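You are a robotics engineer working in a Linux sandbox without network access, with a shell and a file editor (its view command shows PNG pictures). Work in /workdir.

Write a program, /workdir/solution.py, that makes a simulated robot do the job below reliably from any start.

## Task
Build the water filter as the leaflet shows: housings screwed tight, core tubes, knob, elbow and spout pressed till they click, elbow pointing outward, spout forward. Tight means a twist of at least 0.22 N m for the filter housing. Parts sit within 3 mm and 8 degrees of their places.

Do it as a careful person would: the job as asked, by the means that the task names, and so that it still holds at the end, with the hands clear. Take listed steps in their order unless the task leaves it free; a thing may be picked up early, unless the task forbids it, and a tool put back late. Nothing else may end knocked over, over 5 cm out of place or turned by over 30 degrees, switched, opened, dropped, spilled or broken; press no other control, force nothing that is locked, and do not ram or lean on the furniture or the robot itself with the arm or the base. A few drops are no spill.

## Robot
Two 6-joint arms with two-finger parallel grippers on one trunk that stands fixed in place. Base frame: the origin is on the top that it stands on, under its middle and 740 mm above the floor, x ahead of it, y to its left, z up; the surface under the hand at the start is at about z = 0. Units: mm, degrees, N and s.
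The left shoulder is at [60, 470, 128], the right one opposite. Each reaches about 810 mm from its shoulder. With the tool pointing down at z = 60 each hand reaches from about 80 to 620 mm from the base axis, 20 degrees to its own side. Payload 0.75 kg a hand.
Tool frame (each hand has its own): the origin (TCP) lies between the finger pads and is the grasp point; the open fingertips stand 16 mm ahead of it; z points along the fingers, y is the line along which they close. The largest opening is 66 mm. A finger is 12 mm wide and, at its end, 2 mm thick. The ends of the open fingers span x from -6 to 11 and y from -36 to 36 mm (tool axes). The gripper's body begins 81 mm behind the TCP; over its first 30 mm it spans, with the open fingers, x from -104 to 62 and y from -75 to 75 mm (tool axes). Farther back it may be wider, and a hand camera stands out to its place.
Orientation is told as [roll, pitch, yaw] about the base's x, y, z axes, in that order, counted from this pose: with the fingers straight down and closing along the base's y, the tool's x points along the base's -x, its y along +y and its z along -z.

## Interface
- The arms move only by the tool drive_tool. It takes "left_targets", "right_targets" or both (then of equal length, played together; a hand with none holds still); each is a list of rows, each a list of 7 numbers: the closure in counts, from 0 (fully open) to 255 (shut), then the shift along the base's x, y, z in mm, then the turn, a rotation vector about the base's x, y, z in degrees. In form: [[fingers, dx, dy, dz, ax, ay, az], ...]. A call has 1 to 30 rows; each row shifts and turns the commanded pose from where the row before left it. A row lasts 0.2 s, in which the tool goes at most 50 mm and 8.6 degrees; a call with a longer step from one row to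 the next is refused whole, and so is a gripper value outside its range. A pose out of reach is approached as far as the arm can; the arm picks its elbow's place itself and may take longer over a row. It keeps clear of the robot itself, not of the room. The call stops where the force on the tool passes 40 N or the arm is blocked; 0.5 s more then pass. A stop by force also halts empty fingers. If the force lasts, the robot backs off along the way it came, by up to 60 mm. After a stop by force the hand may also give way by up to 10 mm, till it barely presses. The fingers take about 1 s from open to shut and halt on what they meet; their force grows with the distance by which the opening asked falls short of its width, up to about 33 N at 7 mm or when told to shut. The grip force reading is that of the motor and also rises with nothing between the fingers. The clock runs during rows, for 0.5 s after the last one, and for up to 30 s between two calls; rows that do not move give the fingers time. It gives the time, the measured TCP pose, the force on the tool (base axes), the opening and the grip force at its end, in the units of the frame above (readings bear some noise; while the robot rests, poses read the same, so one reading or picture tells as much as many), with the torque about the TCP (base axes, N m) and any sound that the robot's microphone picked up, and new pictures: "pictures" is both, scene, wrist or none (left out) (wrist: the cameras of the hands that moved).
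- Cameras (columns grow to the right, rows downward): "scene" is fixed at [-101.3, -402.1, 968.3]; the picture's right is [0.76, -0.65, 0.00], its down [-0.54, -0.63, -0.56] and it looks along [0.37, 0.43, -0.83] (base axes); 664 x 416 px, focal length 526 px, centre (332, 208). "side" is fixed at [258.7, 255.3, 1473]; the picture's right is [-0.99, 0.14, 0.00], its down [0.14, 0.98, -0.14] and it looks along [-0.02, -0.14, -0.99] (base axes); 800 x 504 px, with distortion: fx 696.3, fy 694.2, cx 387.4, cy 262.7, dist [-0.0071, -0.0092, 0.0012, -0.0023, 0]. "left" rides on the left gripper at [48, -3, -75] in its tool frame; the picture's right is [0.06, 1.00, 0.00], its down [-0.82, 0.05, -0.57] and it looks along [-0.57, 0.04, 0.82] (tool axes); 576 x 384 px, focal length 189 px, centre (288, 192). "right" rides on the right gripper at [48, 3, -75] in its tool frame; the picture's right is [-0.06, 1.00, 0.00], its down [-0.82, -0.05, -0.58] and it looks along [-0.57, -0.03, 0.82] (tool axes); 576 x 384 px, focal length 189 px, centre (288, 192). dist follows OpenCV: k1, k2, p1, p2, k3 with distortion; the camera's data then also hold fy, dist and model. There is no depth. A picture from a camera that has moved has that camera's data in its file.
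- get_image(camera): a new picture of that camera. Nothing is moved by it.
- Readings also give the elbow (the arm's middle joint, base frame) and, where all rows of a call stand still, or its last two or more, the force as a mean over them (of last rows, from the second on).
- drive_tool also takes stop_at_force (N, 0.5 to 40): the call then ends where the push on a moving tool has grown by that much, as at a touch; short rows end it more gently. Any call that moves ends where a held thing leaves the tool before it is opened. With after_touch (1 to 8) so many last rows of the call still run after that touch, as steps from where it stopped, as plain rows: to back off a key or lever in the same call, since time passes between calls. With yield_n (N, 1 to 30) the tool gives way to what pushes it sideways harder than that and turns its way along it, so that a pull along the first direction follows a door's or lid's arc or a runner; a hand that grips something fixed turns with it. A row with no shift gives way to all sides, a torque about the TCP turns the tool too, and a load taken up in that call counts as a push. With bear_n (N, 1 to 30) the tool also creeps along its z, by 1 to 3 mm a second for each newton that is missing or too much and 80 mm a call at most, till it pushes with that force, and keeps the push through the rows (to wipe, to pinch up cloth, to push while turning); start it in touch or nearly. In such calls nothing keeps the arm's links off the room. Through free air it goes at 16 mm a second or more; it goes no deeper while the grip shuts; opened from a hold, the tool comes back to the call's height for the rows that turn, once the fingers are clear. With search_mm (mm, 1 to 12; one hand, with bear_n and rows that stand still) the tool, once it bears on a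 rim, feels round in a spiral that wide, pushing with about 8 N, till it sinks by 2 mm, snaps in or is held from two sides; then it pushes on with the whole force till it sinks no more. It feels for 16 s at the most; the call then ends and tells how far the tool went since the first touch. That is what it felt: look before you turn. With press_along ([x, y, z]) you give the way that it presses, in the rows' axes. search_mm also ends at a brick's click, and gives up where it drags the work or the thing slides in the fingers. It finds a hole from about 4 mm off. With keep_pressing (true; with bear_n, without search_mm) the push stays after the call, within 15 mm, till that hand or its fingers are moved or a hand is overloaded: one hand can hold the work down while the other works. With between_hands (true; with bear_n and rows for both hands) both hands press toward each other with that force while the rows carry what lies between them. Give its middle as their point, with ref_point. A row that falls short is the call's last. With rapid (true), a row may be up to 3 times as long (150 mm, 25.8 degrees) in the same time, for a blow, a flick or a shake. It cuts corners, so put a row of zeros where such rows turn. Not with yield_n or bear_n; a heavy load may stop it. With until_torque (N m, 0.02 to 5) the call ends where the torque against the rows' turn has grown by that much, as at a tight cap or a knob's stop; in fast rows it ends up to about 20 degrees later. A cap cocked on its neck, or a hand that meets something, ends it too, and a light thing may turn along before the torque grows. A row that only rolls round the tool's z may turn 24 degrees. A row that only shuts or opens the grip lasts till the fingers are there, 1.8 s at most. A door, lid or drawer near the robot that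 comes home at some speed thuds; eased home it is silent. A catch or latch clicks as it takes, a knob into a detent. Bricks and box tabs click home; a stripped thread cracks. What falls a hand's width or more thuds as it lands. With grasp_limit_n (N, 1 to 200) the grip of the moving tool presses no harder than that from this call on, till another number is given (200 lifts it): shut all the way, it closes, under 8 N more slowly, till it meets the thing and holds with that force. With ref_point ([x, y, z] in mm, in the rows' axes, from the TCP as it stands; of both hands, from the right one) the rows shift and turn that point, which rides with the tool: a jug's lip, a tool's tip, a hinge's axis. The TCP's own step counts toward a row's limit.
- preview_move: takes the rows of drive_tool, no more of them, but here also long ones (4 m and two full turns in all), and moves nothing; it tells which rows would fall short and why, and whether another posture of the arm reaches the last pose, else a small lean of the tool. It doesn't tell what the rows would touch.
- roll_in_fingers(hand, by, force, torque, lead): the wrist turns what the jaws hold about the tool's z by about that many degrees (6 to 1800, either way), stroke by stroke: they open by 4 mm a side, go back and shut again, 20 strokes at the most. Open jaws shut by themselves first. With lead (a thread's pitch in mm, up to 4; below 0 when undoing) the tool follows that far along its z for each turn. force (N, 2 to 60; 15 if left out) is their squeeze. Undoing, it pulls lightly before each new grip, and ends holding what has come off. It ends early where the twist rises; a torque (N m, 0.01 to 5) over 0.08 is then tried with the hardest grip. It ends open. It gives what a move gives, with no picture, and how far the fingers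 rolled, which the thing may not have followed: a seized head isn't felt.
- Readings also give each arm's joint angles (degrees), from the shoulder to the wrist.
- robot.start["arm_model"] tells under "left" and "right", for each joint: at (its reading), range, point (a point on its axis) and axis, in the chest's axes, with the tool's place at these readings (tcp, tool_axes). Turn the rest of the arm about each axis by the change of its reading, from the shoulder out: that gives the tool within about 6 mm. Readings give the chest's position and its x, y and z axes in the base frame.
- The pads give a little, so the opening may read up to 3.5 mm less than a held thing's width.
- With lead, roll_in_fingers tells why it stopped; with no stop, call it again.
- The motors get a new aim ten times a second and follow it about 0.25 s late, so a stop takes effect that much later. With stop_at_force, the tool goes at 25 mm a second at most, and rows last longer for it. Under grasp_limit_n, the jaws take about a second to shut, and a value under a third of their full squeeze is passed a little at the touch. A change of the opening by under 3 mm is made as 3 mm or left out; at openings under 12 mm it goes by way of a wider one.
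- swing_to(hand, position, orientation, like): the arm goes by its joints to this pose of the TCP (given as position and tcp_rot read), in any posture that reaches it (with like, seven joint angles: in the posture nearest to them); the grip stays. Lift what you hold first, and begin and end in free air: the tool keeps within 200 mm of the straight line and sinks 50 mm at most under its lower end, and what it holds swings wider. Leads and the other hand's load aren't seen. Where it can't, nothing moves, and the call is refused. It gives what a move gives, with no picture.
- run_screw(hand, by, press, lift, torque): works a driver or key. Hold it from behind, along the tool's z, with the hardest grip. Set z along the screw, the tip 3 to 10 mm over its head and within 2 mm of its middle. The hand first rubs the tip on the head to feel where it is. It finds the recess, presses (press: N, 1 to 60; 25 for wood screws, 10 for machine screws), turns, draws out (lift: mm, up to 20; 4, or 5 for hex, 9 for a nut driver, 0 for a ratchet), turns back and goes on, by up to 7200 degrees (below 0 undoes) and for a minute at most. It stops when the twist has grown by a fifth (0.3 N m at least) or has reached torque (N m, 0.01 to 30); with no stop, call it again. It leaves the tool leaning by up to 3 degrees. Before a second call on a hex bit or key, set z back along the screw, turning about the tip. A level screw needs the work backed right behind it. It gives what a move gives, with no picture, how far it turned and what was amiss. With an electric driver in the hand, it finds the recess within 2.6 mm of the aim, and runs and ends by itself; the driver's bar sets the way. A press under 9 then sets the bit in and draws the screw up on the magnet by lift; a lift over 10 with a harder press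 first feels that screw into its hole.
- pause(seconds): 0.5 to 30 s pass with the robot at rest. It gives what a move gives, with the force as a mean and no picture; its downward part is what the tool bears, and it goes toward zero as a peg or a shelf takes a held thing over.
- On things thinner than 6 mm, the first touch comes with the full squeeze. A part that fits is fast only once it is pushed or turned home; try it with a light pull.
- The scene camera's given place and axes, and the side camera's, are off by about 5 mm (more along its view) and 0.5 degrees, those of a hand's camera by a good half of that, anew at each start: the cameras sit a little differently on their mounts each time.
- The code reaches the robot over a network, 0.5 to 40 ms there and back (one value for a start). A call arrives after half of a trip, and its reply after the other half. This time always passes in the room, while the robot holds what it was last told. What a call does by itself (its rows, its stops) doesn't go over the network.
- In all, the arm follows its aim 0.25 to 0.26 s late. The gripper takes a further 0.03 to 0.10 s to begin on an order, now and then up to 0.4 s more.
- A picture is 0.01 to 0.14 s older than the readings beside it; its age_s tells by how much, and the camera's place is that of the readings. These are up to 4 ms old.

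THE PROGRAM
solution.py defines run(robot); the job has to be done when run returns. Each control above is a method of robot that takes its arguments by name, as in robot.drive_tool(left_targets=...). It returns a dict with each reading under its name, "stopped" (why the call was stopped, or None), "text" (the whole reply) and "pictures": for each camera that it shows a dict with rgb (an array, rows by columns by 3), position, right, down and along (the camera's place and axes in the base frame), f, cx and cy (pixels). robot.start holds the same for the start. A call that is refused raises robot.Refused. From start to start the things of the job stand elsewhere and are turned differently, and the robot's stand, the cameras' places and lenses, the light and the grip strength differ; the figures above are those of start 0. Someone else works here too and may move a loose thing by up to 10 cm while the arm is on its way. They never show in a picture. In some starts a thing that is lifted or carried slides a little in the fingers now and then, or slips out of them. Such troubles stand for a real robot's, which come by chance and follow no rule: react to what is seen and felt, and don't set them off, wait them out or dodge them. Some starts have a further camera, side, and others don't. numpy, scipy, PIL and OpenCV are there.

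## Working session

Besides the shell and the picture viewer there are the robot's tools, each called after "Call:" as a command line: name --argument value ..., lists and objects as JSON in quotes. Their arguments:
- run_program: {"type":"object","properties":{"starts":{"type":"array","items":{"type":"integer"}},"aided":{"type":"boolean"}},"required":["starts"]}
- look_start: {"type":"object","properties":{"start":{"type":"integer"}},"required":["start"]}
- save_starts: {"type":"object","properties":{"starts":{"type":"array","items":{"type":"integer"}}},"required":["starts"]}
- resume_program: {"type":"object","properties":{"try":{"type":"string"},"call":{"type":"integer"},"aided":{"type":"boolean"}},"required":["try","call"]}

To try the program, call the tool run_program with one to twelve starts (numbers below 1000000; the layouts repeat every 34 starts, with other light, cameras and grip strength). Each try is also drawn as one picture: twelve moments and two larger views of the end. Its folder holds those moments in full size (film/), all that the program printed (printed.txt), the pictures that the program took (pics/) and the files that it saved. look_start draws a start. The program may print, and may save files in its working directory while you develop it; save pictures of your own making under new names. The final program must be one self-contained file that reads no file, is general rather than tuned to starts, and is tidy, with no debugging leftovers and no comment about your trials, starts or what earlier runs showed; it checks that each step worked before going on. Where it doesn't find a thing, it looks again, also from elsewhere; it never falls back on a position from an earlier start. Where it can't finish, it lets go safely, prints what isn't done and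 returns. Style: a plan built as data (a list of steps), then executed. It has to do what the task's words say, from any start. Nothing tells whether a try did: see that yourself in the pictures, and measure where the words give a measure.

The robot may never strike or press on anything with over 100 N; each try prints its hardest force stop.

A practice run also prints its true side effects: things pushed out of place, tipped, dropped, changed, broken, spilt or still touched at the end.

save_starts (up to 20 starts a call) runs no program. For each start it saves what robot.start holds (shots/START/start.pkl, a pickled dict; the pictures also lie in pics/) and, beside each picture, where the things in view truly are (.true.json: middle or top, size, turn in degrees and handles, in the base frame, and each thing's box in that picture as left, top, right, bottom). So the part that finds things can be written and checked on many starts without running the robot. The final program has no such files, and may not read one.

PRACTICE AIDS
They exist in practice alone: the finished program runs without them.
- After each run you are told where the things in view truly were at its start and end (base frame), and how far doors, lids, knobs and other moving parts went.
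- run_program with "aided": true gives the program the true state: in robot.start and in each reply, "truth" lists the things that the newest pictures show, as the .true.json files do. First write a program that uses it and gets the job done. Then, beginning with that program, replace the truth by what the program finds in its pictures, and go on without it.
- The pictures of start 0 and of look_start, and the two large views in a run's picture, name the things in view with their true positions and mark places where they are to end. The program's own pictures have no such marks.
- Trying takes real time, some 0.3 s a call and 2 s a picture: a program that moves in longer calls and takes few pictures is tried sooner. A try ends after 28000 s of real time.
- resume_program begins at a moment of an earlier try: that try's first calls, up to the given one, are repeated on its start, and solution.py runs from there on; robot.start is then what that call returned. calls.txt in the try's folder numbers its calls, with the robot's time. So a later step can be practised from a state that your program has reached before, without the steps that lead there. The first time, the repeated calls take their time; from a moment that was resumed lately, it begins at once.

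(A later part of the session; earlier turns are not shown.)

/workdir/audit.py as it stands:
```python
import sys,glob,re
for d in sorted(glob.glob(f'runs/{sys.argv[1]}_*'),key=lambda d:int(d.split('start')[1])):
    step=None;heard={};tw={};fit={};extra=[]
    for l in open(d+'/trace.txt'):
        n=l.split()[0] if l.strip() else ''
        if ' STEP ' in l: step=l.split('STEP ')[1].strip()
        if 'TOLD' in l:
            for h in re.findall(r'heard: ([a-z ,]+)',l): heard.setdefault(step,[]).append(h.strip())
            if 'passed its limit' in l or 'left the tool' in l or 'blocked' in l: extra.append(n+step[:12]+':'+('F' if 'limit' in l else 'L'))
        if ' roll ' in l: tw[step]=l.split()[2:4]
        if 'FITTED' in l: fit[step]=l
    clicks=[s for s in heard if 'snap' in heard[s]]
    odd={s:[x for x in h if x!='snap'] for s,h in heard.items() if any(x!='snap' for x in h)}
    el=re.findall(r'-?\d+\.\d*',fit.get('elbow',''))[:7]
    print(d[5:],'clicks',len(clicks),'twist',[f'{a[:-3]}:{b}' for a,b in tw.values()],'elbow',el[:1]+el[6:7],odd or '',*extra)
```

Call:
run_program --starts '[103,119,121,124,126,127,128,130,131,133,134,136]'

```text
start 103: the program ran to its end; ended at 1344 s after 706 calls; force stops 0; side effects: none; picture: runs/034_start103/film.png
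truly, at the start (base frame, mm): filter base middle [322.0, 69.0, 29.0], turned -85.0 degrees; seal ring middle [234.0, 398.0, 19.0], turned -82.0 degrees; white cartridge middle [178.0, 39.0, 35.0], turned 36.0 degrees; top disc middle [112.0, 156.0, 8.0], turned -80.0 degrees; seal ring middle [328.0, 411.0, 19.0], turned -82.0 degrees; black cartridge middle [292.0, -140.0, 35.0], turned 172.0 degrees; top disc middle [475.0, 92.0, 8.0], turned -172.0 degrees; seal ring middle [422.0, 424.0, 19.0], turned -82.0 degrees; green cartridge middle [102.0, 23.0, 35.0], turned -105.0 degrees; top disc middle [472.0, -21.0, 8.0], turned -135.0 degrees; inlet strainer middle [217.0, -66.0, 9.0], turned -86.0 degrees; check valve middle [426.0, -84.0, 9.0], turned -67.0 degrees; core tube middle [231.0, 310.0, 62.0], turned -82.0 degrees; filter housing middle [141.0, -204.0, 28.0], turned -177.0 degrees; core tube middle [285.0, 317.0, 62.0], turned -82.0 degrees; filter housing middle [357.0, -229.0, 28.0], turned 88.0 degrees
truly, at the end (base frame, mm): filter base middle [321.0, 69.0, 29.0], turned -84.0 degrees; seal ring middle [347.0, -14.0, 31.0], turned 5.0 degrees; white cartridge middle [330.0, 156.0, 79.0], turned 56.0 degrees; top disc middle [339.0, 72.0, 122.0], turned -60.0 degrees; seal ring middle [330.0, 156.0, 31.0], turned -129.0 degrees; black cartridge middle [339.0, 70.0, 79.0], turned -166.0 degrees; top disc middle [330.0, 156.0, 122.0], turned -179.0 degrees; seal ring middle [338.0, 71.0, 31.0], turned -144.0 degrees; green cartridge middle [348.0, -13.0, 79.0], turned 156.0 degrees; top disc middle [346.0, -14.0, 122.0], turned -131.0 degrees; inlet strainer middle [325.0, 214.0, 37.0], turned -80.0 degrees; check valve middle [353.0, -72.0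, 37.0], turned 18.0 degrees; core tube middle [347.0, -13.0, 82.0], turned -100.0 degrees; filter housing middle [331.0, 156.0, 91.0], turned -90.0 degrees; core tube middle [339.0, 71.0, 82.0], turned -99.0 degrees; filter housing middle [339.0, 71.0, 91.0], turned 0.0 degrees
TURN spout -1.3 (0.59) -7.8 (0.55)
calls 706 real 1819 cpu 72

start 119: the program ran to its end; ended at 1422 s after 721 calls; force stops 0; side effects: none; picture: runs/034_start119/film.png
truly, at the start (base frame, mm): filter base middle [263.0, 69.0, 29.0], turned -90.0 degrees; seal ring middle [228.0, 382.0, 19.0], turned -90.0 degrees; white cartridge middle [226.0, -291.0, 35.0], turned -95.0 degrees; top disc middle [426.0, 202.0, 8.0], turned -61.0 degrees; seal ring middle [323.0, 382.0, 19.0], turned -90.0 degrees; black cartridge middle [118.0, -46.0, 35.0], turned -95.0 degrees; top disc middle [409.0, 136.0, 8.0], turned -86.0 degrees; seal ring middle [418.0, 382.0, 19.0], turned -90.0 degrees; green cartridge middle [86.0, 131.0, 35.0], turned 25.0 degrees; top disc middle [387.0, 14.0, 8.0], turned 153.0 degrees; inlet strainer middle [160.0, 57.0, 9.0], turned -46.0 degrees; check valve middle [116.0, 184.0, 9.0], turned 106.0 degrees; core tube middle [213.0, 295.0, 62.0], turned -90.0 degrees; filter housing middle [402.0, -312.0, 28.0], turned -177.0 degrees; core tube middle [268.0, 295.0, 62.0], turned -90.0 degrees; filter housing middle [202.0, -190.0, 28.0], turned 19.0 degrees
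truly, at the end (base frame, mm): filter base middle [264.0, 70.0, 29.0], turned -90.0 degrees; seal ring middle [282.0, -15.0, 31.0], turned -76.0 degrees; white cartridge middle [282.0, 155.0, 79.0], turned 162.0 degrees; top disc middle [282.0, 69.0, 122.0], turned -92.0 degrees; seal ring middle [282.0, 70.0, 31.0], turned -150.0 degrees; black cartridge middle [281.0, 69.0, 79.0], turned -66.0 degrees; top disc middle [282.0, 154.0, 122.0], turned -102.0 degrees; seal ring middle [282.0, 154.0, 31.0], turned -135.0 degrees; green cartridge middle [282.0, -16.0, 79.0], turned 55.0 degrees; top disc middle [282.0, -16.0, 122.0], turned -78.0 degrees; inlet strainer middle [282.0, 212.0, 37.0], turned -37.0 degrees; check valve middle [282.0, -73.0, 37.0], turned 73.0 degrees; core tube middle [282.0, -15.0, 82.0], turned -135.0 degrees; filter housing middle [282.0, 70.0, 91.0], turned -126.0 degrees; core tube middle [282.0, 70.0, 82.0], turned -104.0 degrees; filter housing middle [282.0, 155.0, 91.0], turned -144.0 degrees
TURN spout 0.4 (0.66) -0.0 (0.72)
calls 721 real 1897 cpu 82

start 121: the program ran to its end; ended at 1364 s after 702 calls; force stops 0; side effects: none; picture: runs/034_start121/film.png
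truly, at the start (base frame, mm): filter base middle [308.0, 10.0, 29.0], turned -90.0 degrees; seal ring middle [193.0, 314.0, 19.0], turned -90.0 degrees; white cartridge middle [346.0, -224.0, 35.0], turned 81.0 degrees; top disc middle [366.0, 468.0, 8.0], turned -73.0 degrees; seal ring middle [288.0, 314.0, 19.0], turned -90.0 degrees; black cartridge middle [203.0, -216.0, 35.0], turned -40.0 degrees; top disc middle [426.0, 87.0, 8.0], turned -104.0 degrees; seal ring middle [383.0, 313.0, 19.0], turned -90.0 degrees; green cartridge middle [451.0, -371.0, 35.0], turned 147.0 degrees; top disc middle [438.0, 0.0, 8.0], turned -72.0 degrees; inlet strainer middle [149.0, -128.0, 9.0], turned -94.0 degrees; check valve middle [138.0, -29.0, 9.0], turned 173.0 degrees; core tube middle [177.0, 228.0, 62.0], turned -90.0 degrees; filter housing middle [252.0, -354.0, 58.0], turned -107.0 degrees; core tube middle [232.0, 227.0, 62.0], turned -90.0 degrees; filter housing middle [70.0, -207.0, 28.0], turned -162.0 degrees
truly, at the end (base frame, mm): filter base middle [308.0, 10.0, 29.0], turned -90.0 degrees; seal ring middle [327.0, 10.0, 31.0], turned -106.0 degrees; white cartridge middle [326.0, 96.0, 79.0], turned 126.0 degrees; top disc middle [327.0, 10.0, 122.0], turned -142.0 degrees; seal ring middle [327.0, -75.0, 31.0], turned -16.0 degrees; black cartridge middle [326.0, 9.0, 79.0], turned -41.0 degrees; top disc middle [326.0, 96.0, 122.0], turned -119.0 degrees; seal ring middle [326.0, 95.0, 31.0], turned -135.0 degrees; green cartridge middle [326.0, -75.0, 79.0], turned -168.0 degrees; top disc middle [327.0, -74.0, 122.0], turned -102.0 degrees; inlet strainer middle [326.0, 153.0, 37.0], turned -62.0 degrees; check valve middle [326.0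, -133.0, 37.0], turned 171.0 degrees; core tube middle [326.0, 10.0, 82.0], turned -105.0 degrees; filter housing middle [326.0, 95.0, 91.0], turned -73.0 degrees; core tube middle [327.0, -75.0, 82.0], turned -75.0 degrees; filter housing middle [327.0, -75.0, 91.0], turned 11.0 degrees
TROUBLE 356 carbon housing stopped in row 6 (right hand): the held thing left the tool; the comma
TROUBLE 632 spout stopped in row 21 (left hand): the held thing left the tool; the comma
TURN spout -1.2 (0.65) -3.9 (0.66)
calls 702 real 1911 cpu 83

start 124: the program ran to its end; ended at 1338 s after 704 calls; force stops 0; side effects: none; picture: runs/034_start124/film.png
truly, at the start (base frame, mm): filter base middle [308.0, 10.0, 29.0], turned -90.0 degrees; seal ring middle [271.0, 322.0, 19.0], turned -89.0 degrees; white cartridge middle [459.0, -28.0, 35.0], turned 47.0 degrees; top disc middle [145.0, 121.0, 8.0], turned 89.0 degrees; seal ring middle [366.0, 323.0, 19.0], turned -89.0 degrees; black cartridge middle [132.0, -66.0, 35.0], turned -113.0 degrees; top disc middle [420.0, 142.0, 8.0], turned -123.0 degrees; seal ring middle [461.0, 324.0, 19.0], turned -89.0 degrees; green cartridge middle [140.0, 35.0, 35.0], turned -99.0 degrees; top disc middle [546.0, 333.0, 8.0], turned 0.0 degrees; inlet strainer middle [444.0, -154.0, 9.0], turned 15.0 degrees; check valve middle [213.0, 88.0, 9.0], turned 89.0 degrees; core tube middle [257.0, 235.0, 62.0], turned -89.0 degrees; filter housing middle [327.0, -215.0, 28.0], turned 178.0 degrees; core tube middle [312.0, 236.0, 62.0], turned -89.0 degrees; filter housing middle [196.0, -78.0, 28.0], turned 106.0 degrees
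truly, at the end (base frame, mm): filter base middle [308.0, 10.0, 29.0], turned -90.0 degrees; seal ring middle [325.0, 10.0, 30.0], turned -119.0 degrees; white cartridge middle [326.0, 96.0, 79.0], turned 47.0 degrees; top disc middle [326.0, 10.0, 122.0], turned 105.0 degrees; seal ring middle [325.0, 95.0, 31.0], turned -150.0 degrees; black cartridge middle [326.0, 10.0, 79.0], turned -52.0 degrees; top disc middle [325.0, -74.0, 122.0], turned -106.0 degrees; seal ring middle [326.0, -74.0, 31.0], turned -121.0 degrees; green cartridge middle [326.0, -74.0, 79.0], turned -114.0 degrees; top disc middle [325.0, 96.0, 122.0], turned -45.0 degrees; inlet strainer middle [325.0, 154.0, 37.0], turned 53.0 degrees; check valve middle [327.0, -133.0, 37.0], turned 121.0 degrees; core tube middle [326.0, 10.0, 82.0], turned -105.0 degrees; filter housing middle [326.0, -75.0, 91.0], turned 69.0 degrees; core tube middle [326.0, -75.0, 82.0], turned -93.0 degrees; filter housing middle [326.0, 95.0, 91.0], turned -95.0 degrees
TROUBLE 627 spout a pose was out of reach
TURN spout -1.3 (0.73) -3.6 (0.61)
calls 704 real 1813 cpu 74

start 126: the program ran to its end; ended at 1310 s after 682 calls; force stops 0; side effects: none; picture: runs/034_start126/film.png
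truly, at the start (base frame, mm): filter base middle [172.0, 112.0, 29.0], turned -90.0 degrees; seal ring middle [227.0, 446.0, 19.0], turned -90.0 degrees; white cartridge middle [396.0, -31.0, 35.0], turned -23.0 degrees; top disc middle [374.0, 264.0, 8.0], turned 119.0 degrees; seal ring middle [322.0, 446.0, 19.0], turned -90.0 degrees; black cartridge middle [409.0, -154.0, 35.0], turned -53.0 degrees; top disc middle [306.0, -21.0, 8.0], turned 38.0 degrees; seal ring middle [417.0, 445.0, 19.0], turned -90.0 degrees; green cartridge middle [425.0, 40.0, 35.0], turned -45.0 degrees; top disc middle [447.0, 176.0, 8.0], turned 8.0 degrees; inlet strainer middle [89.0, -86.0, 9.0], turned 16.0 degrees; check valve middle [256.0, -86.0, 9.0], turned 65.0 degrees; core tube middle [211.0, 360.0, 62.0], turned -90.0 degrees; filter housing middle [102.0, -218.0, 28.0], turned -20.0 degrees; core tube middle [266.0, 359.0, 62.0], turned -90.0 degrees; filter housing middle [296.0, -161.0, 28.0], turned -178.0 degrees
truly, at the end (base frame, mm): filter base middle [172.0, 112.0, 29.0], turned -90.0 degrees; seal ring middle [190.0, 27.0, 31.0], turned 140.0 degrees; white cartridge middle [191.0, 196.0, 79.0], turned -23.0 degrees; top disc middle [191.0, 197.0, 122.0], turned 89.0 degrees; seal ring middle [191.0, 196.0, 31.0], turned -151.0 degrees; black cartridge middle [190.0, 113.0, 79.0], turned -51.0 degrees; top disc middle [190.0, 111.0, 122.0], turned 23.0 degrees; seal ring middle [191.0, 112.0, 31.0], turned -150.0 degrees; green cartridge middle [190.0, 27.0, 79.0], turned -75.0 degrees; top disc middle [190.0, 26.0, 122.0], turned -22.0 degrees; inlet strainer middle [191.0, 255.0, 37.0], turned 113.0 degrees; check valve middle [189.0, -31.0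, 37.0], turned 85.0 degrees; core tube middle [190.0, 27.0, 82.0], turned -131.0 degrees; filter housing middle [190.0, 27.0, 91.0], turned -165.0 degrees; core tube middle [191.0, 197.0, 82.0], turned -120.0 degrees; filter housing middle [190.0, 112.0, 91.0], turned -84.0 degrees
TROUBLE 340 carbon housing stopped in row 6 (right hand): the held thing left the tool; the comma
TURN spout -0.8 (0.72) -0.2 (0.73)
calls 682 real 1883 cpu 78

start 127: the program ran to its end; ended at 1488 s after 792 calls; force stops 0; side effects: none; picture: runs/034_start127/film.png
truly, at the start (base frame, mm): filter base middle [251.0, 17.0, 29.0], turned 75.0 degrees; seal ring middle [288.0, 345.0, 19.0], turned -93.0 degrees; white cartridge middle [450.0, -345.0, 35.0], turned 4.0 degrees; top disc middle [492.0, 131.0, 8.0], turned -64.0 degrees; seal ring middle [383.0, 341.0, 19.0], turned -93.0 degrees; black cartridge middle [343.0, -212.0, 35.0], turned -57.0 degrees; top disc middle [170.0, 283.0, 8.0], turned 164.0 degrees; seal ring middle [478.0, 336.0, 19.0], turned -93.0 degrees; green cartridge middle [371.0, -283.0, 35.0], turned -25.0 degrees; top disc middle [402.0, 71.0, 8.0], turned 168.0 degrees; inlet strainer middle [261.0, -232.0, 9.0], turned -59.0 degrees; check valve middle [453.0, -17.0, 9.0], turned -78.0 degrees; core tube middle [269.0, 259.0, 62.0], turned -93.0 degrees; filter housing middle [224.0, -320.0, 28.0], turned 151.0 degrees; core tube middle [324.0, 256.0, 62.0], turned -93.0 degrees; filter housing middle [463.0, -119.0, 28.0], turned -68.0 degrees
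truly, at the end (base frame, mm): filter base middle [250.0, 16.0, 29.0], turned 75.0 degrees; seal ring middle [233.0, 22.0, 31.0], turned -165.0 degrees; white cartridge middle [212.0, -62.0, 79.0], turned 63.0 degrees; top disc middle [255.0, 103.0, 122.0], turned -78.0 degrees; black cartridge middle [234.0, 22.0, 79.0], turned -27.0 degrees; top disc middle [212.0, -61.0, 122.0], turned 150.0 degrees; seal ring middle [254.0, 103.0, 31.0], turned -150.0 degrees; green cartridge middle [255.0, 103.0, 79.0], turned -129.0 degrees; top disc middle [233.0, 20.0, 122.0], turned 140.0 degrees; filter housing middle [211.0, -61.0, 91.0], turned 38.0 degrees; filter housing middle [233.0, 21.0, 91.0], turned -122.0 degrees; filter housing middle [255.0, 103.0, 91.0], turned -149.0 degrees; inlet elbow middle [195.0, -125.0, 62.0], turned 76.0 degrees; spout middle [286.0, 155.0, 109.0], turned 76.0 degrees; flow knob middle [251.0, -132.0, 38.0], turned -107.0 degrees; blue plunger middle [293.0, -453.0, 29.0], turned -90.0 degrees
TURN spout 0.7 (0.75) 1.5 (0.62)
calls 792 real 2006 cpu 85

start 128: the program ran to its end; ended at 1476 s after 777 calls; force stops 0; side effects: none; picture: runs/034_start128/film.png
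truly, at the start (base frame, mm): filter base middle [288.0, 66.0, 29.0], turned -89.0 degrees; seal ring middle [278.0, 382.0, 19.0], turned -90.0 degrees; white cartridge middle [236.0, -188.0, 35.0], turned 171.0 degrees; top disc middle [606.0, 385.0, 8.0], turned 135.0 degrees; seal ring middle [373.0, 382.0, 19.0], turned -90.0 degrees; black cartridge middle [499.0, 34.0, 35.0], turned 92.0 degrees; top disc middle [426.0, 102.0, 8.0], turned 133.0 degrees; seal ring middle [468.0, 382.0, 19.0], turned -90.0 degrees; green cartridge middle [491.0, -283.0, 35.0], turned -9.0 degrees; top disc middle [158.0, 97.0, 8.0], turned -47.0 degrees; inlet strainer middle [389.0, -39.0, 9.0], turned -3.0 degrees; check valve middle [399.0, -85.0, 9.0], turned -56.0 degrees; core tube middle [263.0, 295.0, 62.0], turned -90.0 degrees; filter housing middle [157.0, -320.0, 28.0], turned 76.0 degrees; core tube middle [318.0, 295.0, 62.0], turned -90.0 degrees; filter housing middle [365.0, -276.0, 28.0], turned -131.0 degrees
truly, at the end (base frame, mm): filter base middle [287.0, 68.0, 29.0], turned -89.0 degrees; seal ring middle [305.0, 69.0, 31.0], turned -157.0 degrees; white cartridge middle [303.0, 154.0, 79.0], turned 54.0 degrees; top disc middle [306.0, -16.0, 122.0], turned 91.0 degrees; seal ring middle [307.0, -16.0, 31.0], turned -74.0 degrees; black cartridge middle [304.0, 69.0, 79.0], turned 77.0 degrees; top disc middle [303.0, 154.0, 122.0], turned 135.0 degrees; seal ring middle [304.0, 155.0, 31.0], turned -133.0 degrees; green cartridge middle [307.0, -15.0, 79.0], turned 20.0 degrees; top disc middle [305.0, 69.0, 122.0], turned -32.0 degrees; inlet strainer middle [302.0, 212.0, 37.0], turned -28.0 degrees; check valve middle [308.0, -73.0, 37.0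], turned -41.0 degrees; core tube middle [307.0, -16.0, 82.0], turned -135.0 degrees; filter housing middle [303.0, 154.0, 91.0], turned -146.0 degrees; core tube middle [305.0, 69.0, 82.0], turned -118.0 degrees; filter housing middle [307.0, -16.0, 91.0], turned 21.0 degrees
TROUBLE 139 mineral core tube the tube is stuck short of its seat
TROUBLE 632 knob the knob does not go on straight
TROUBLE 649 knob the knob does not go on straight
TURN spout -0.5 (0.73) -2.4 (0.68)
calls 777 real 2135 cpu 76

start 130: the program ran to its end; ended at 1366 s after 706 calls; force stops 0; side effects: none; picture: runs/034_start130/film.png
truly, at the start (base frame, mm): filter base middle [255.0, -28.0, 29.0], turned -89.0 degrees; seal ring middle [155.0, 295.0, 19.0], turned -78.0 degrees; white cartridge middle [219.0, -249.0, 35.0], turned -85.0 degrees; top disc middle [478.0, 370.0, 8.0], turned 56.0 degrees; seal ring middle [247.0, 315.0, 19.0], turned -78.0 degrees; black cartridge middle [381.0, -224.0, 35.0], turned 106.0 degrees; top disc middle [380.0, -84.0, 8.0], turned -62.0 degrees; seal ring middle [340.0, 335.0, 19.0], turned -78.0 degrees; green cartridge middle [143.0, -107.0, 35.0], turned -65.0 degrees; top disc middle [522.0, 270.0, 8.0], turned 169.0 degrees; inlet strainer middle [252.0, -391.0, 9.0], turned -35.0 degrees; check valve middle [138.0, -323.0, 9.0], turned -19.0 degrees; core tube middle [158.0, 207.0, 62.0], turned -78.0 degrees; filter housing middle [488.0, -283.0, 28.0], turned 15.0 degrees; core tube middle [212.0, 219.0, 62.0], turned -78.0 degrees; filter housing middle [45.0, -260.0, 28.0], turned 3.0 degrees
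truly, at the end (base frame, mm): filter base middle [255.0, -29.0, 29.0], turned -89.0 degrees; seal ring middle [275.0, -113.0, 31.0], turned 164.0 degrees; white cartridge middle [272.0, 56.0, 79.0], turned -84.0 degrees; top disc middle [271.0, 56.0, 122.0], turned 13.0 degrees; seal ring middle [273.0, -28.0, 31.0], turned -62.0 degrees; black cartridge middle [273.0, -28.0, 79.0], turned 122.0 degrees; top disc middle [273.0, -29.0, 122.0], turned -43.0 degrees; seal ring middle [271.0, 56.0, 31.0], turned -149.0 degrees; green cartridge middle [276.0, -113.0, 79.0], turned -78.0 degrees; top disc middle [275.0, -114.0, 122.0], turned 140.0 degrees; inlet strainer middle [270.0, 115.0, 37.0], turned -14.0 degrees; check valve middle [276.0, -172.0, 37.0], turned -122.0 degrees; core tube middle [271.0, 56.0, 82.0], turned -74.0 degrees; filter housing middle [275.0, -114.0, 91.0], turned 16.0 degrees; core tube middle [273.0, -29.0, 82.0], turned -89.0 degrees; filter housing middle [271.0, 56.0, 91.0], turned -153.0 degrees
TURN spout -1.5 (0.62) -16.2 (0.48)
calls 706 real 1920 cpu 77

start 131: the program ran to its end; ended at 1305 s after 667 calls; force stops 0; side effects: none; picture: runs/034_start131/film.png
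truly, at the start (base frame, mm): filter base middle [281.0, 49.0, 29.0], turned -89.0 degrees; seal ring middle [228.0, 382.0, 19.0], turned -90.0 degrees; white cartridge middle [371.0, -307.0, 35.0], turned -19.0 degrees; top disc middle [133.0, 102.0, 8.0], turned -165.0 degrees; seal ring middle [323.0, 382.0, 19.0], turned -90.0 degrees; black cartridge middle [365.0, -231.0, 35.0], turned 53.0 degrees; top disc middle [50.0, 117.0, 8.0], turned -55.0 degrees; seal ring middle [418.0, 382.0, 19.0], turned -90.0 degrees; green cartridge middle [407.0, -156.0, 35.0], turned -93.0 degrees; top disc middle [515.0, -196.0, 8.0], turned -137.0 degrees; inlet strainer middle [450.0, -14.0, 9.0], turned 103.0 degrees; check valve middle [428.0, -93.0, 9.0], turned 160.0 degrees; core tube middle [213.0, 295.0, 62.0], turned -90.0 degrees; filter housing middle [102.0, -2.0, 28.0], turned -103.0 degrees; core tube middle [268.0, 295.0, 62.0], turned -90.0 degrees; filter housing middle [256.0, -227.0, 28.0], turned -65.0 degrees
truly, at the end (base frame, mm): filter base middle [282.0, 51.0, 29.0], turned -89.0 degrees; seal ring middle [301.0, -34.0, 31.0], turned -44.0 degrees; white cartridge middle [298.0, 137.0, 79.0], turned -109.0 degrees; top disc middle [297.0, 137.0, 122.0], turned -149.0 degrees; seal ring middle [297.0, 137.0, 31.0], turned -149.0 degrees; black cartridge middle [299.0, 52.0, 79.0], turned 70.0 degrees; top disc middle [299.0, 51.0, 122.0], turned -39.0 degrees; seal ring middle [299.0, 52.0, 31.0], turned -148.0 degrees; green cartridge middle [302.0, -34.0, 79.0], turned -77.0 degrees; top disc middle [302.0, -34.0, 122.0], turned -167.0 degrees; inlet strainer middle [296.0, 194.0, 37.0], turned 87.0 degrees; check valve middle [303.0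, -92.0, 37.0], turned -165.0 degrees; core tube middle [302.0, -33.0, 82.0], turned -103.0 degrees; filter housing middle [302.0, -33.0, 91.0], turned 39.0 degrees; core tube middle [300.0, 52.0, 82.0], turned -103.0 degrees; filter housing middle [300.0, 52.0, 91.0], turned -19.0 degrees
TURN spout -0.1 (0.67) -3.0 (0.61)
calls 667 real 1908 cpu 70

start 133: the program ran to its end; ended at 1444 s after 742 calls; force stops 0; side effects: none; picture: runs/034_start133/film.png
truly, at the start (base frame, mm): filter base middle [308.0, 122.0, 29.0], turned -91.0 degrees; seal ring middle [261.0, 444.0, 19.0], turned -89.0 degrees; white cartridge middle [226.0, -184.0, 35.0], turned 70.0 degrees; top disc middle [189.0, 269.0, 8.0], turned -177.0 degrees; seal ring middle [356.0, 445.0, 19.0], turned -89.0 degrees; black cartridge middle [130.0, -199.0, 35.0], turned -26.0 degrees; top disc middle [460.0, 121.0, 8.0], turned 28.0 degrees; seal ring middle [451.0, 447.0, 19.0], turned -89.0 degrees; green cartridge middle [250.0, -104.0, 35.0], turned -156.0 degrees; top disc middle [467.0, 37.0, 8.0], turned -157.0 degrees; inlet strainer middle [208.0, 7.0, 9.0], turned -130.0 degrees; check valve middle [496.0, -238.0, 9.0], turned 69.0 degrees; core tube middle [248.0, 356.0, 62.0], turned -89.0 degrees; filter housing middle [113.0, 79.0, 28.0], turned 120.0 degrees; core tube middle [303.0, 357.0, 62.0], turned -89.0 degrees; filter housing middle [348.0, -257.0, 28.0], turned 111.0 degrees
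truly, at the end (base frame, mm): filter base middle [309.0, 121.0, 29.0], turned -91.0 degrees; seal ring middle [326.0, 122.0, 31.0], turned -137.0 degrees; white cartridge middle [328.0, 205.0, 79.0], turned -78.0 degrees; top disc middle [328.0, 207.0, 122.0], turned -164.0 degrees; seal ring middle [328.0, 207.0, 31.0], turned -136.0 degrees; black cartridge middle [327.0, 121.0, 79.0], turned 25.0 degrees; top disc middle [327.0, 121.0, 122.0], turned 29.0 degrees; seal ring middle [325.0, 36.0, 31.0], turned -152.0 degrees; green cartridge middle [325.0, 37.0, 79.0], turned -159.0 degrees; top disc middle [325.0, 36.0, 122.0], turned -173.0 degrees; inlet strainer middle [330.0, 264.0, 37.0], turned -133.0 degrees; check valve middle [324.0, -22.0, 37.0], turned 102.0 degrees; core tube middle [329.0, 206.0, 82.0], turned -107.0 degrees; filter housing middle [327.0, 121.0, 91.0], turned -97.0 degrees; core tube middle [327.0, 121.0, 82.0], turned -104.0 degrees; filter housing middle [329.0, 206.0, 91.0], turned -115.0 degrees
TROUBLE 289 sediment housing stopped in row 6 (left hand): the held thing left the tool; the comman
TROUBLE 496 mineral housing stopped in row 7 (left hand): the held thing left the tool; the comman
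TURN spout 3.3 (0.60) 2.7 (0.64)
calls 742 real 2032 cpu 85

start 134: the program ran to its end; ended at 1477 s after 779 calls; force stops 0; side effects: none; picture: runs/034_start134/film.png
truly, at the start (base frame, mm): filter base middle [308.0, 10.0, 29.0], turned -90.0 degrees; seal ring middle [278.0, 332.0, 19.0], turned -90.0 degrees; white cartridge middle [256.0, -299.0, 35.0], turned 46.0 degrees; top disc middle [419.0, 172.0, 8.0], turned 1.0 degrees; seal ring middle [373.0, 332.0, 19.0], turned -90.0 degrees; black cartridge middle [571.0, -315.0, 35.0], turned -155.0 degrees; top disc middle [479.0, 39.0, 8.0], turned -109.0 degrees; seal ring middle [468.0, 332.0, 19.0], turned -90.0 degrees; green cartridge middle [484.0, -47.0, 35.0], turned 144.0 degrees; top disc middle [179.0, -42.0, 8.0], turned -100.0 degrees; inlet strainer middle [213.0, -224.0, 9.0], turned 132.0 degrees; check valve middle [184.0, -141.0, 9.0], turned -86.0 degrees; core tube middle [263.0, 245.0, 62.0], turned -90.0 degrees; filter housing middle [345.0, -218.0, 28.0], turned -10.0 degrees; core tube middle [318.0, 245.0, 62.0], turned -90.0 degrees; filter housing middle [363.0, -308.0, 58.0], turned -90.0 degrees
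truly, at the end (base frame, mm): filter base middle [309.0, 10.0, 29.0], turned -90.0 degrees; seal ring middle [326.0, -75.0, 31.0], turned -117.0 degrees; white cartridge middle [327.0, 95.0, 79.0], turned -132.0 degrees; top disc middle [327.0, 10.0, 122.0], turned -13.0 degrees; seal ring middle [326.0, 95.0, 31.0], turned -134.0 degrees; black cartridge middle [327.0, 11.0, 79.0], turned -108.0 degrees; top disc middle [327.0, -75.0, 122.0], turned -120.0 degrees; seal ring middle [326.0, 10.0, 31.0], turned 179.0 degrees; green cartridge middle [327.0, -74.0, 79.0], turned 160.0 degrees; top disc middle [327.0, 95.0, 122.0], turned -84.0 degrees; inlet strainer middle [327.0, 153.0, 37.0], turned 147.0 degrees; check valve middle [328.0, -133.0, 37.0], turned -91.0 degrees; core tube middle [327.0, 10.0, 82.0], turned -104.0 degrees; filter housing middle [327.0, 10.0, 91.0], turned -145.0 degrees; core tube middle [327.0, -75.0, 82.0], turned -93.0 degrees; filter housing middle [326.0, 95.0, 91.0], turned -36.0 degrees
TURN spout 0.3 (0.62) 0.0 (0.51)
calls 779 real 1992 cpu 82

start 136: the program ran to its end; ended at 1461 s after 755 calls; force stops 0; side effects: none; picture: runs/034_start136/film.png
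truly, at the start (base frame, mm): filter base middle [308.0, 10.0, 29.0], turned -90.0 degrees; seal ring middle [205.0, 358.0, 19.0], turned -80.0 degrees; white cartridge middle [268.0, -252.0, 35.0], turned 70.0 degrees; top disc middle [431.0, -78.0, 8.0], turned -8.0 degrees; seal ring middle [298.0, 375.0, 19.0], turned -80.0 degrees; black cartridge middle [478.0, -140.0, 35.0], turned 0.0 degrees; top disc middle [150.0, -1.0, 8.0], turned 37.0 degrees; seal ring middle [392.0, 392.0, 19.0], turned -80.0 degrees; green cartridge middle [189.0, -149.0, 35.0], turned 152.0 degrees; top disc middle [440.0, 6.0, 8.0], turned 3.0 degrees; inlet strainer middle [451.0, -393.0, 9.0], turned -61.0 degrees; check valve middle [485.0, -48.0, 9.0], turned 33.0 degrees; core tube middle [205.0, 270.0, 62.0], turned -80.0 degrees; filter housing middle [71.0, -149.0, 28.0], turned -92.0 degrees; core tube middle [259.0, 279.0, 62.0], turned -80.0 degrees; filter housing middle [376.0, -305.0, 28.0], turned -26.0 degrees
truly, at the end (base frame, mm): filter base middle [308.0, 11.0, 29.0], turned -89.0 degrees; seal ring middle [326.0, -74.0, 31.0], turned -15.0 degrees; white cartridge middle [326.0, 96.0, 79.0], turned 56.0 degrees; top disc middle [326.0, 10.0, 122.0], turned 11.0 degrees; seal ring middle [326.0, 96.0, 31.0], turned -149.0 degrees; black cartridge middle [326.0, 11.0, 79.0], turned 16.0 degrees; top disc middle [326.0, 96.0, 122.0], turned 53.0 degrees; seal ring middle [325.0, 11.0, 31.0], turned -177.0 degrees; green cartridge middle [326.0, -75.0, 79.0], turned 138.0 degrees; top disc middle [326.0, -74.0, 122.0], turned 33.0 degrees; inlet strainer middle [325.0, 154.0, 37.0], turned -13.0 degrees; check valve middle [327.0, -133.0, 37.0], turned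 64.0 degrees; core tube middle [326.0, 11.0, 82.0], turned -92.0 degrees; filter housing middle [327.0, -74.0, 91.0], turned 13.0 degrees; core tube middle [327.0, -74.0, 82.0], turned -75.0 degrees; filter housing middle [325.0, 96.0, 91.0], turned -67.0 degrees
TURN spout 1.7 (0.68) -2.5 (0.54)
calls 755 real 1983 cpu 84
```

```bash
cd /workdir && ls && python audit.py 034 && wc -l src/*.py && cat build.py && cat t75.py
```

```text
V0.pkl
V1.pkl
VS.pkl
audit.py
base0.py
base1.py
build.py
built
cal0.pkl
cal0.py
cal1.py
e1.py
e2.py
e3.py
e4.py
e5.py
ed.py
fing2.py
lab.py
meas1.py
meas2.py
mont.py
old
only.py
only2.py
only3.py
pics
r1.py
res.py
rp.py
runs
sh.py
shots
snap.py
solution.py
spset.py
src
start0
sv
t1.py
t10.py
t11.py
t12.py
t13.py
t14.py
t15.py
t16.py
t17.py
t18.py
t19.py
t2.py
t20.py
t21.py
t22.py
t23.py
t24.py
t25.py
t26.py
t27.py
t28.py
t29.py
t3.py
t30.py
t31.py
t32.py
t33.py
t34.py
t35.py
t36.py
t37.py
t38.py
t39.py
t4.py
t40.py
t41.py
t42.py
t43.py
t44.py
t45.py
t46.py
t47.py
t48.py
t49.py
t5.py
t50.py
t51.py
t52.py
t53.py
t54.py
t55.py
t56.py
t6.py
t60.py
t61.py
t62.py
t63.py
t64.py
t65.py
t66.py
t67.py
t68.py
t7.py
t70.py
t71.py
t72.py
t73.py
t74.py
t75.py
t76.py
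t77.py
t78.py
t79.py
t8.py
t80.py
t81.py
t82.py
t83.py
t84.py
t85.py
t86.py
t87.py
t88.py
t89.py
t9.py
t90.py
t91.py
t92.py
t93.py
t94.py
t95.py
tr.sh
truth.py
v
x1.py
x2.py
x3.py
x4.py
034_start103 clicks 6 twist ['1101:0.48', '1111:0.52', '1087:0.65'] elbow ['0.50', '1.24'] 
034_start119 clicks 6 twist ['1088:0.47', '1108:0.54', '1120:0.66'] elbow ['0.53', '-0.39'] 
034_start121 clicks 6 twist ['1107:0.67', '1107:0.70', '1121:0.70'] elbow ['0.55', '-0.09']  [356]carbon housi:L [632]spout:L
034_start124 clicks 6 twist ['1091:0.56', '1106:0.90', '1121:0.61'] elbow ['0.52', '-0.26'] 
034_start126 clicks 6 twist ['1106:0.85', '1090:0.58', '1108:0.53'] elbow ['0.51', '1.24']  [340]carbon housi:L
034_start127 clicks 6 twist ['1104:0.59', '1101:0.49', '1108:0.46'] elbow ['0.60', '-0.3'] 
034_start128 clicks 6 twist ['1106:0.82', '1107:0.46', '1110:0.59'] elbow ['0.52', '0.74'] 
034_start130 clicks 6 twist ['1117:0.72', '1107:0.56', '1098:0.46'] elbow ['0.53', '-1.22'] 
034_start131 clicks 6 twist ['1087:0.48', '1101:0.56', '1107:0.57'] elbow ['0.53', '-0.3'] 
034_start133 clicks 6 twist ['1100:0.54', '1108:0.60', '1101:0.48'] elbow ['0.53', '-1.15']  [289]sediment hou:L [496]mineral hous:L
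034_start134 clicks 6 twist ['1091:0.58', '1114:0.69', '1097:0.63'] elbow ['0.56', '-0.07'] 
034_start136 clicks 6 twist ['1088:0.48', '1107:0.51', '1127:0.49'] elbow ['0.60', '-0.43'] 
   267 src/arm.py
    69 src/dev.py
    39 src/dev0.py
    51 src/dv.py
   212 src/find.py
     9 src/head.py
   686 src/job.py
   135 src/kin.py
   151 src/parts.py
   366 src/place.py
   241 src/plan.py
   172 src/shapes.py
    93 src/sight.py
    34 src/steps.py
   186 src/view.py
  2711 total
"""python build.py [extra modules] : dev build;  python build.py final : tidy build"""
import sys,os,re
CORE=[m for m in 'head kin shapes parts view arm plan sight find place job steps'.split() if os.path.exists(f'src/{m}.py')]
def source(extra=(),final=False):
    mods=CORE+([] if final else ['dev'])+list(extra)
    txt=''.join(open(m if m.endswith('.py') else f'src/{m}.py').read() for m in mods)
    if final: txt=''.join(l for l in txt.splitlines(True) if not l.rstrip().endswith('# dbg'))
    return txt
if __name__=='__main__':
    final=sys.argv[1:]==['final']
    txt=source([] if final else sys.argv[1:],final); compile(txt,'solution.py','exec')
    open('solution.py','w').write(txt); print(len(txt.splitlines()),'lines')
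exec(open('lab.py').read())
tiles=[]
for run in sys.argv[1:]:
    for s in [s for s in snaps(run) if s['tag'] in('squared','final')]:
        j,arm,v=restore(run,s);part=j.parts[s['part']]
        base=j.see_base(v);T=base@part.seat@at(0,0,2*(s['tag']=='squared'))
        tiles.append(zoom(v,apply(T,(20,0,100)),55,[part.moved(T)],j.things([part]),size=300,gain=170))
        cv2.putText(tiles[-1],run[4:]+' '+s['tag'],(4,14),0,.5,(0,255,255))
while len(tiles)%3: tiles.append(tiles[0]*0)
cv2.imwrite('v/a.png',np.vstack([np.hstack(tiles[i:i+3]) for i in range(0,len(tiles),3)]))
```

```bash
cd /workdir && python t75.py 034_start103 034_start130 034_start136; grep -n -i "spout\|squar" runs/034_start103/printed.txt | tail -12;  grep -n -i "spout\|squar" runs/034_start130/printed.txt | tail -12
```

```text
1:TURN spout -1.3 (0.59) -7.8 (0.55)
1:TURN spout -1.5 (0.62) -16.2 (0.48)
```

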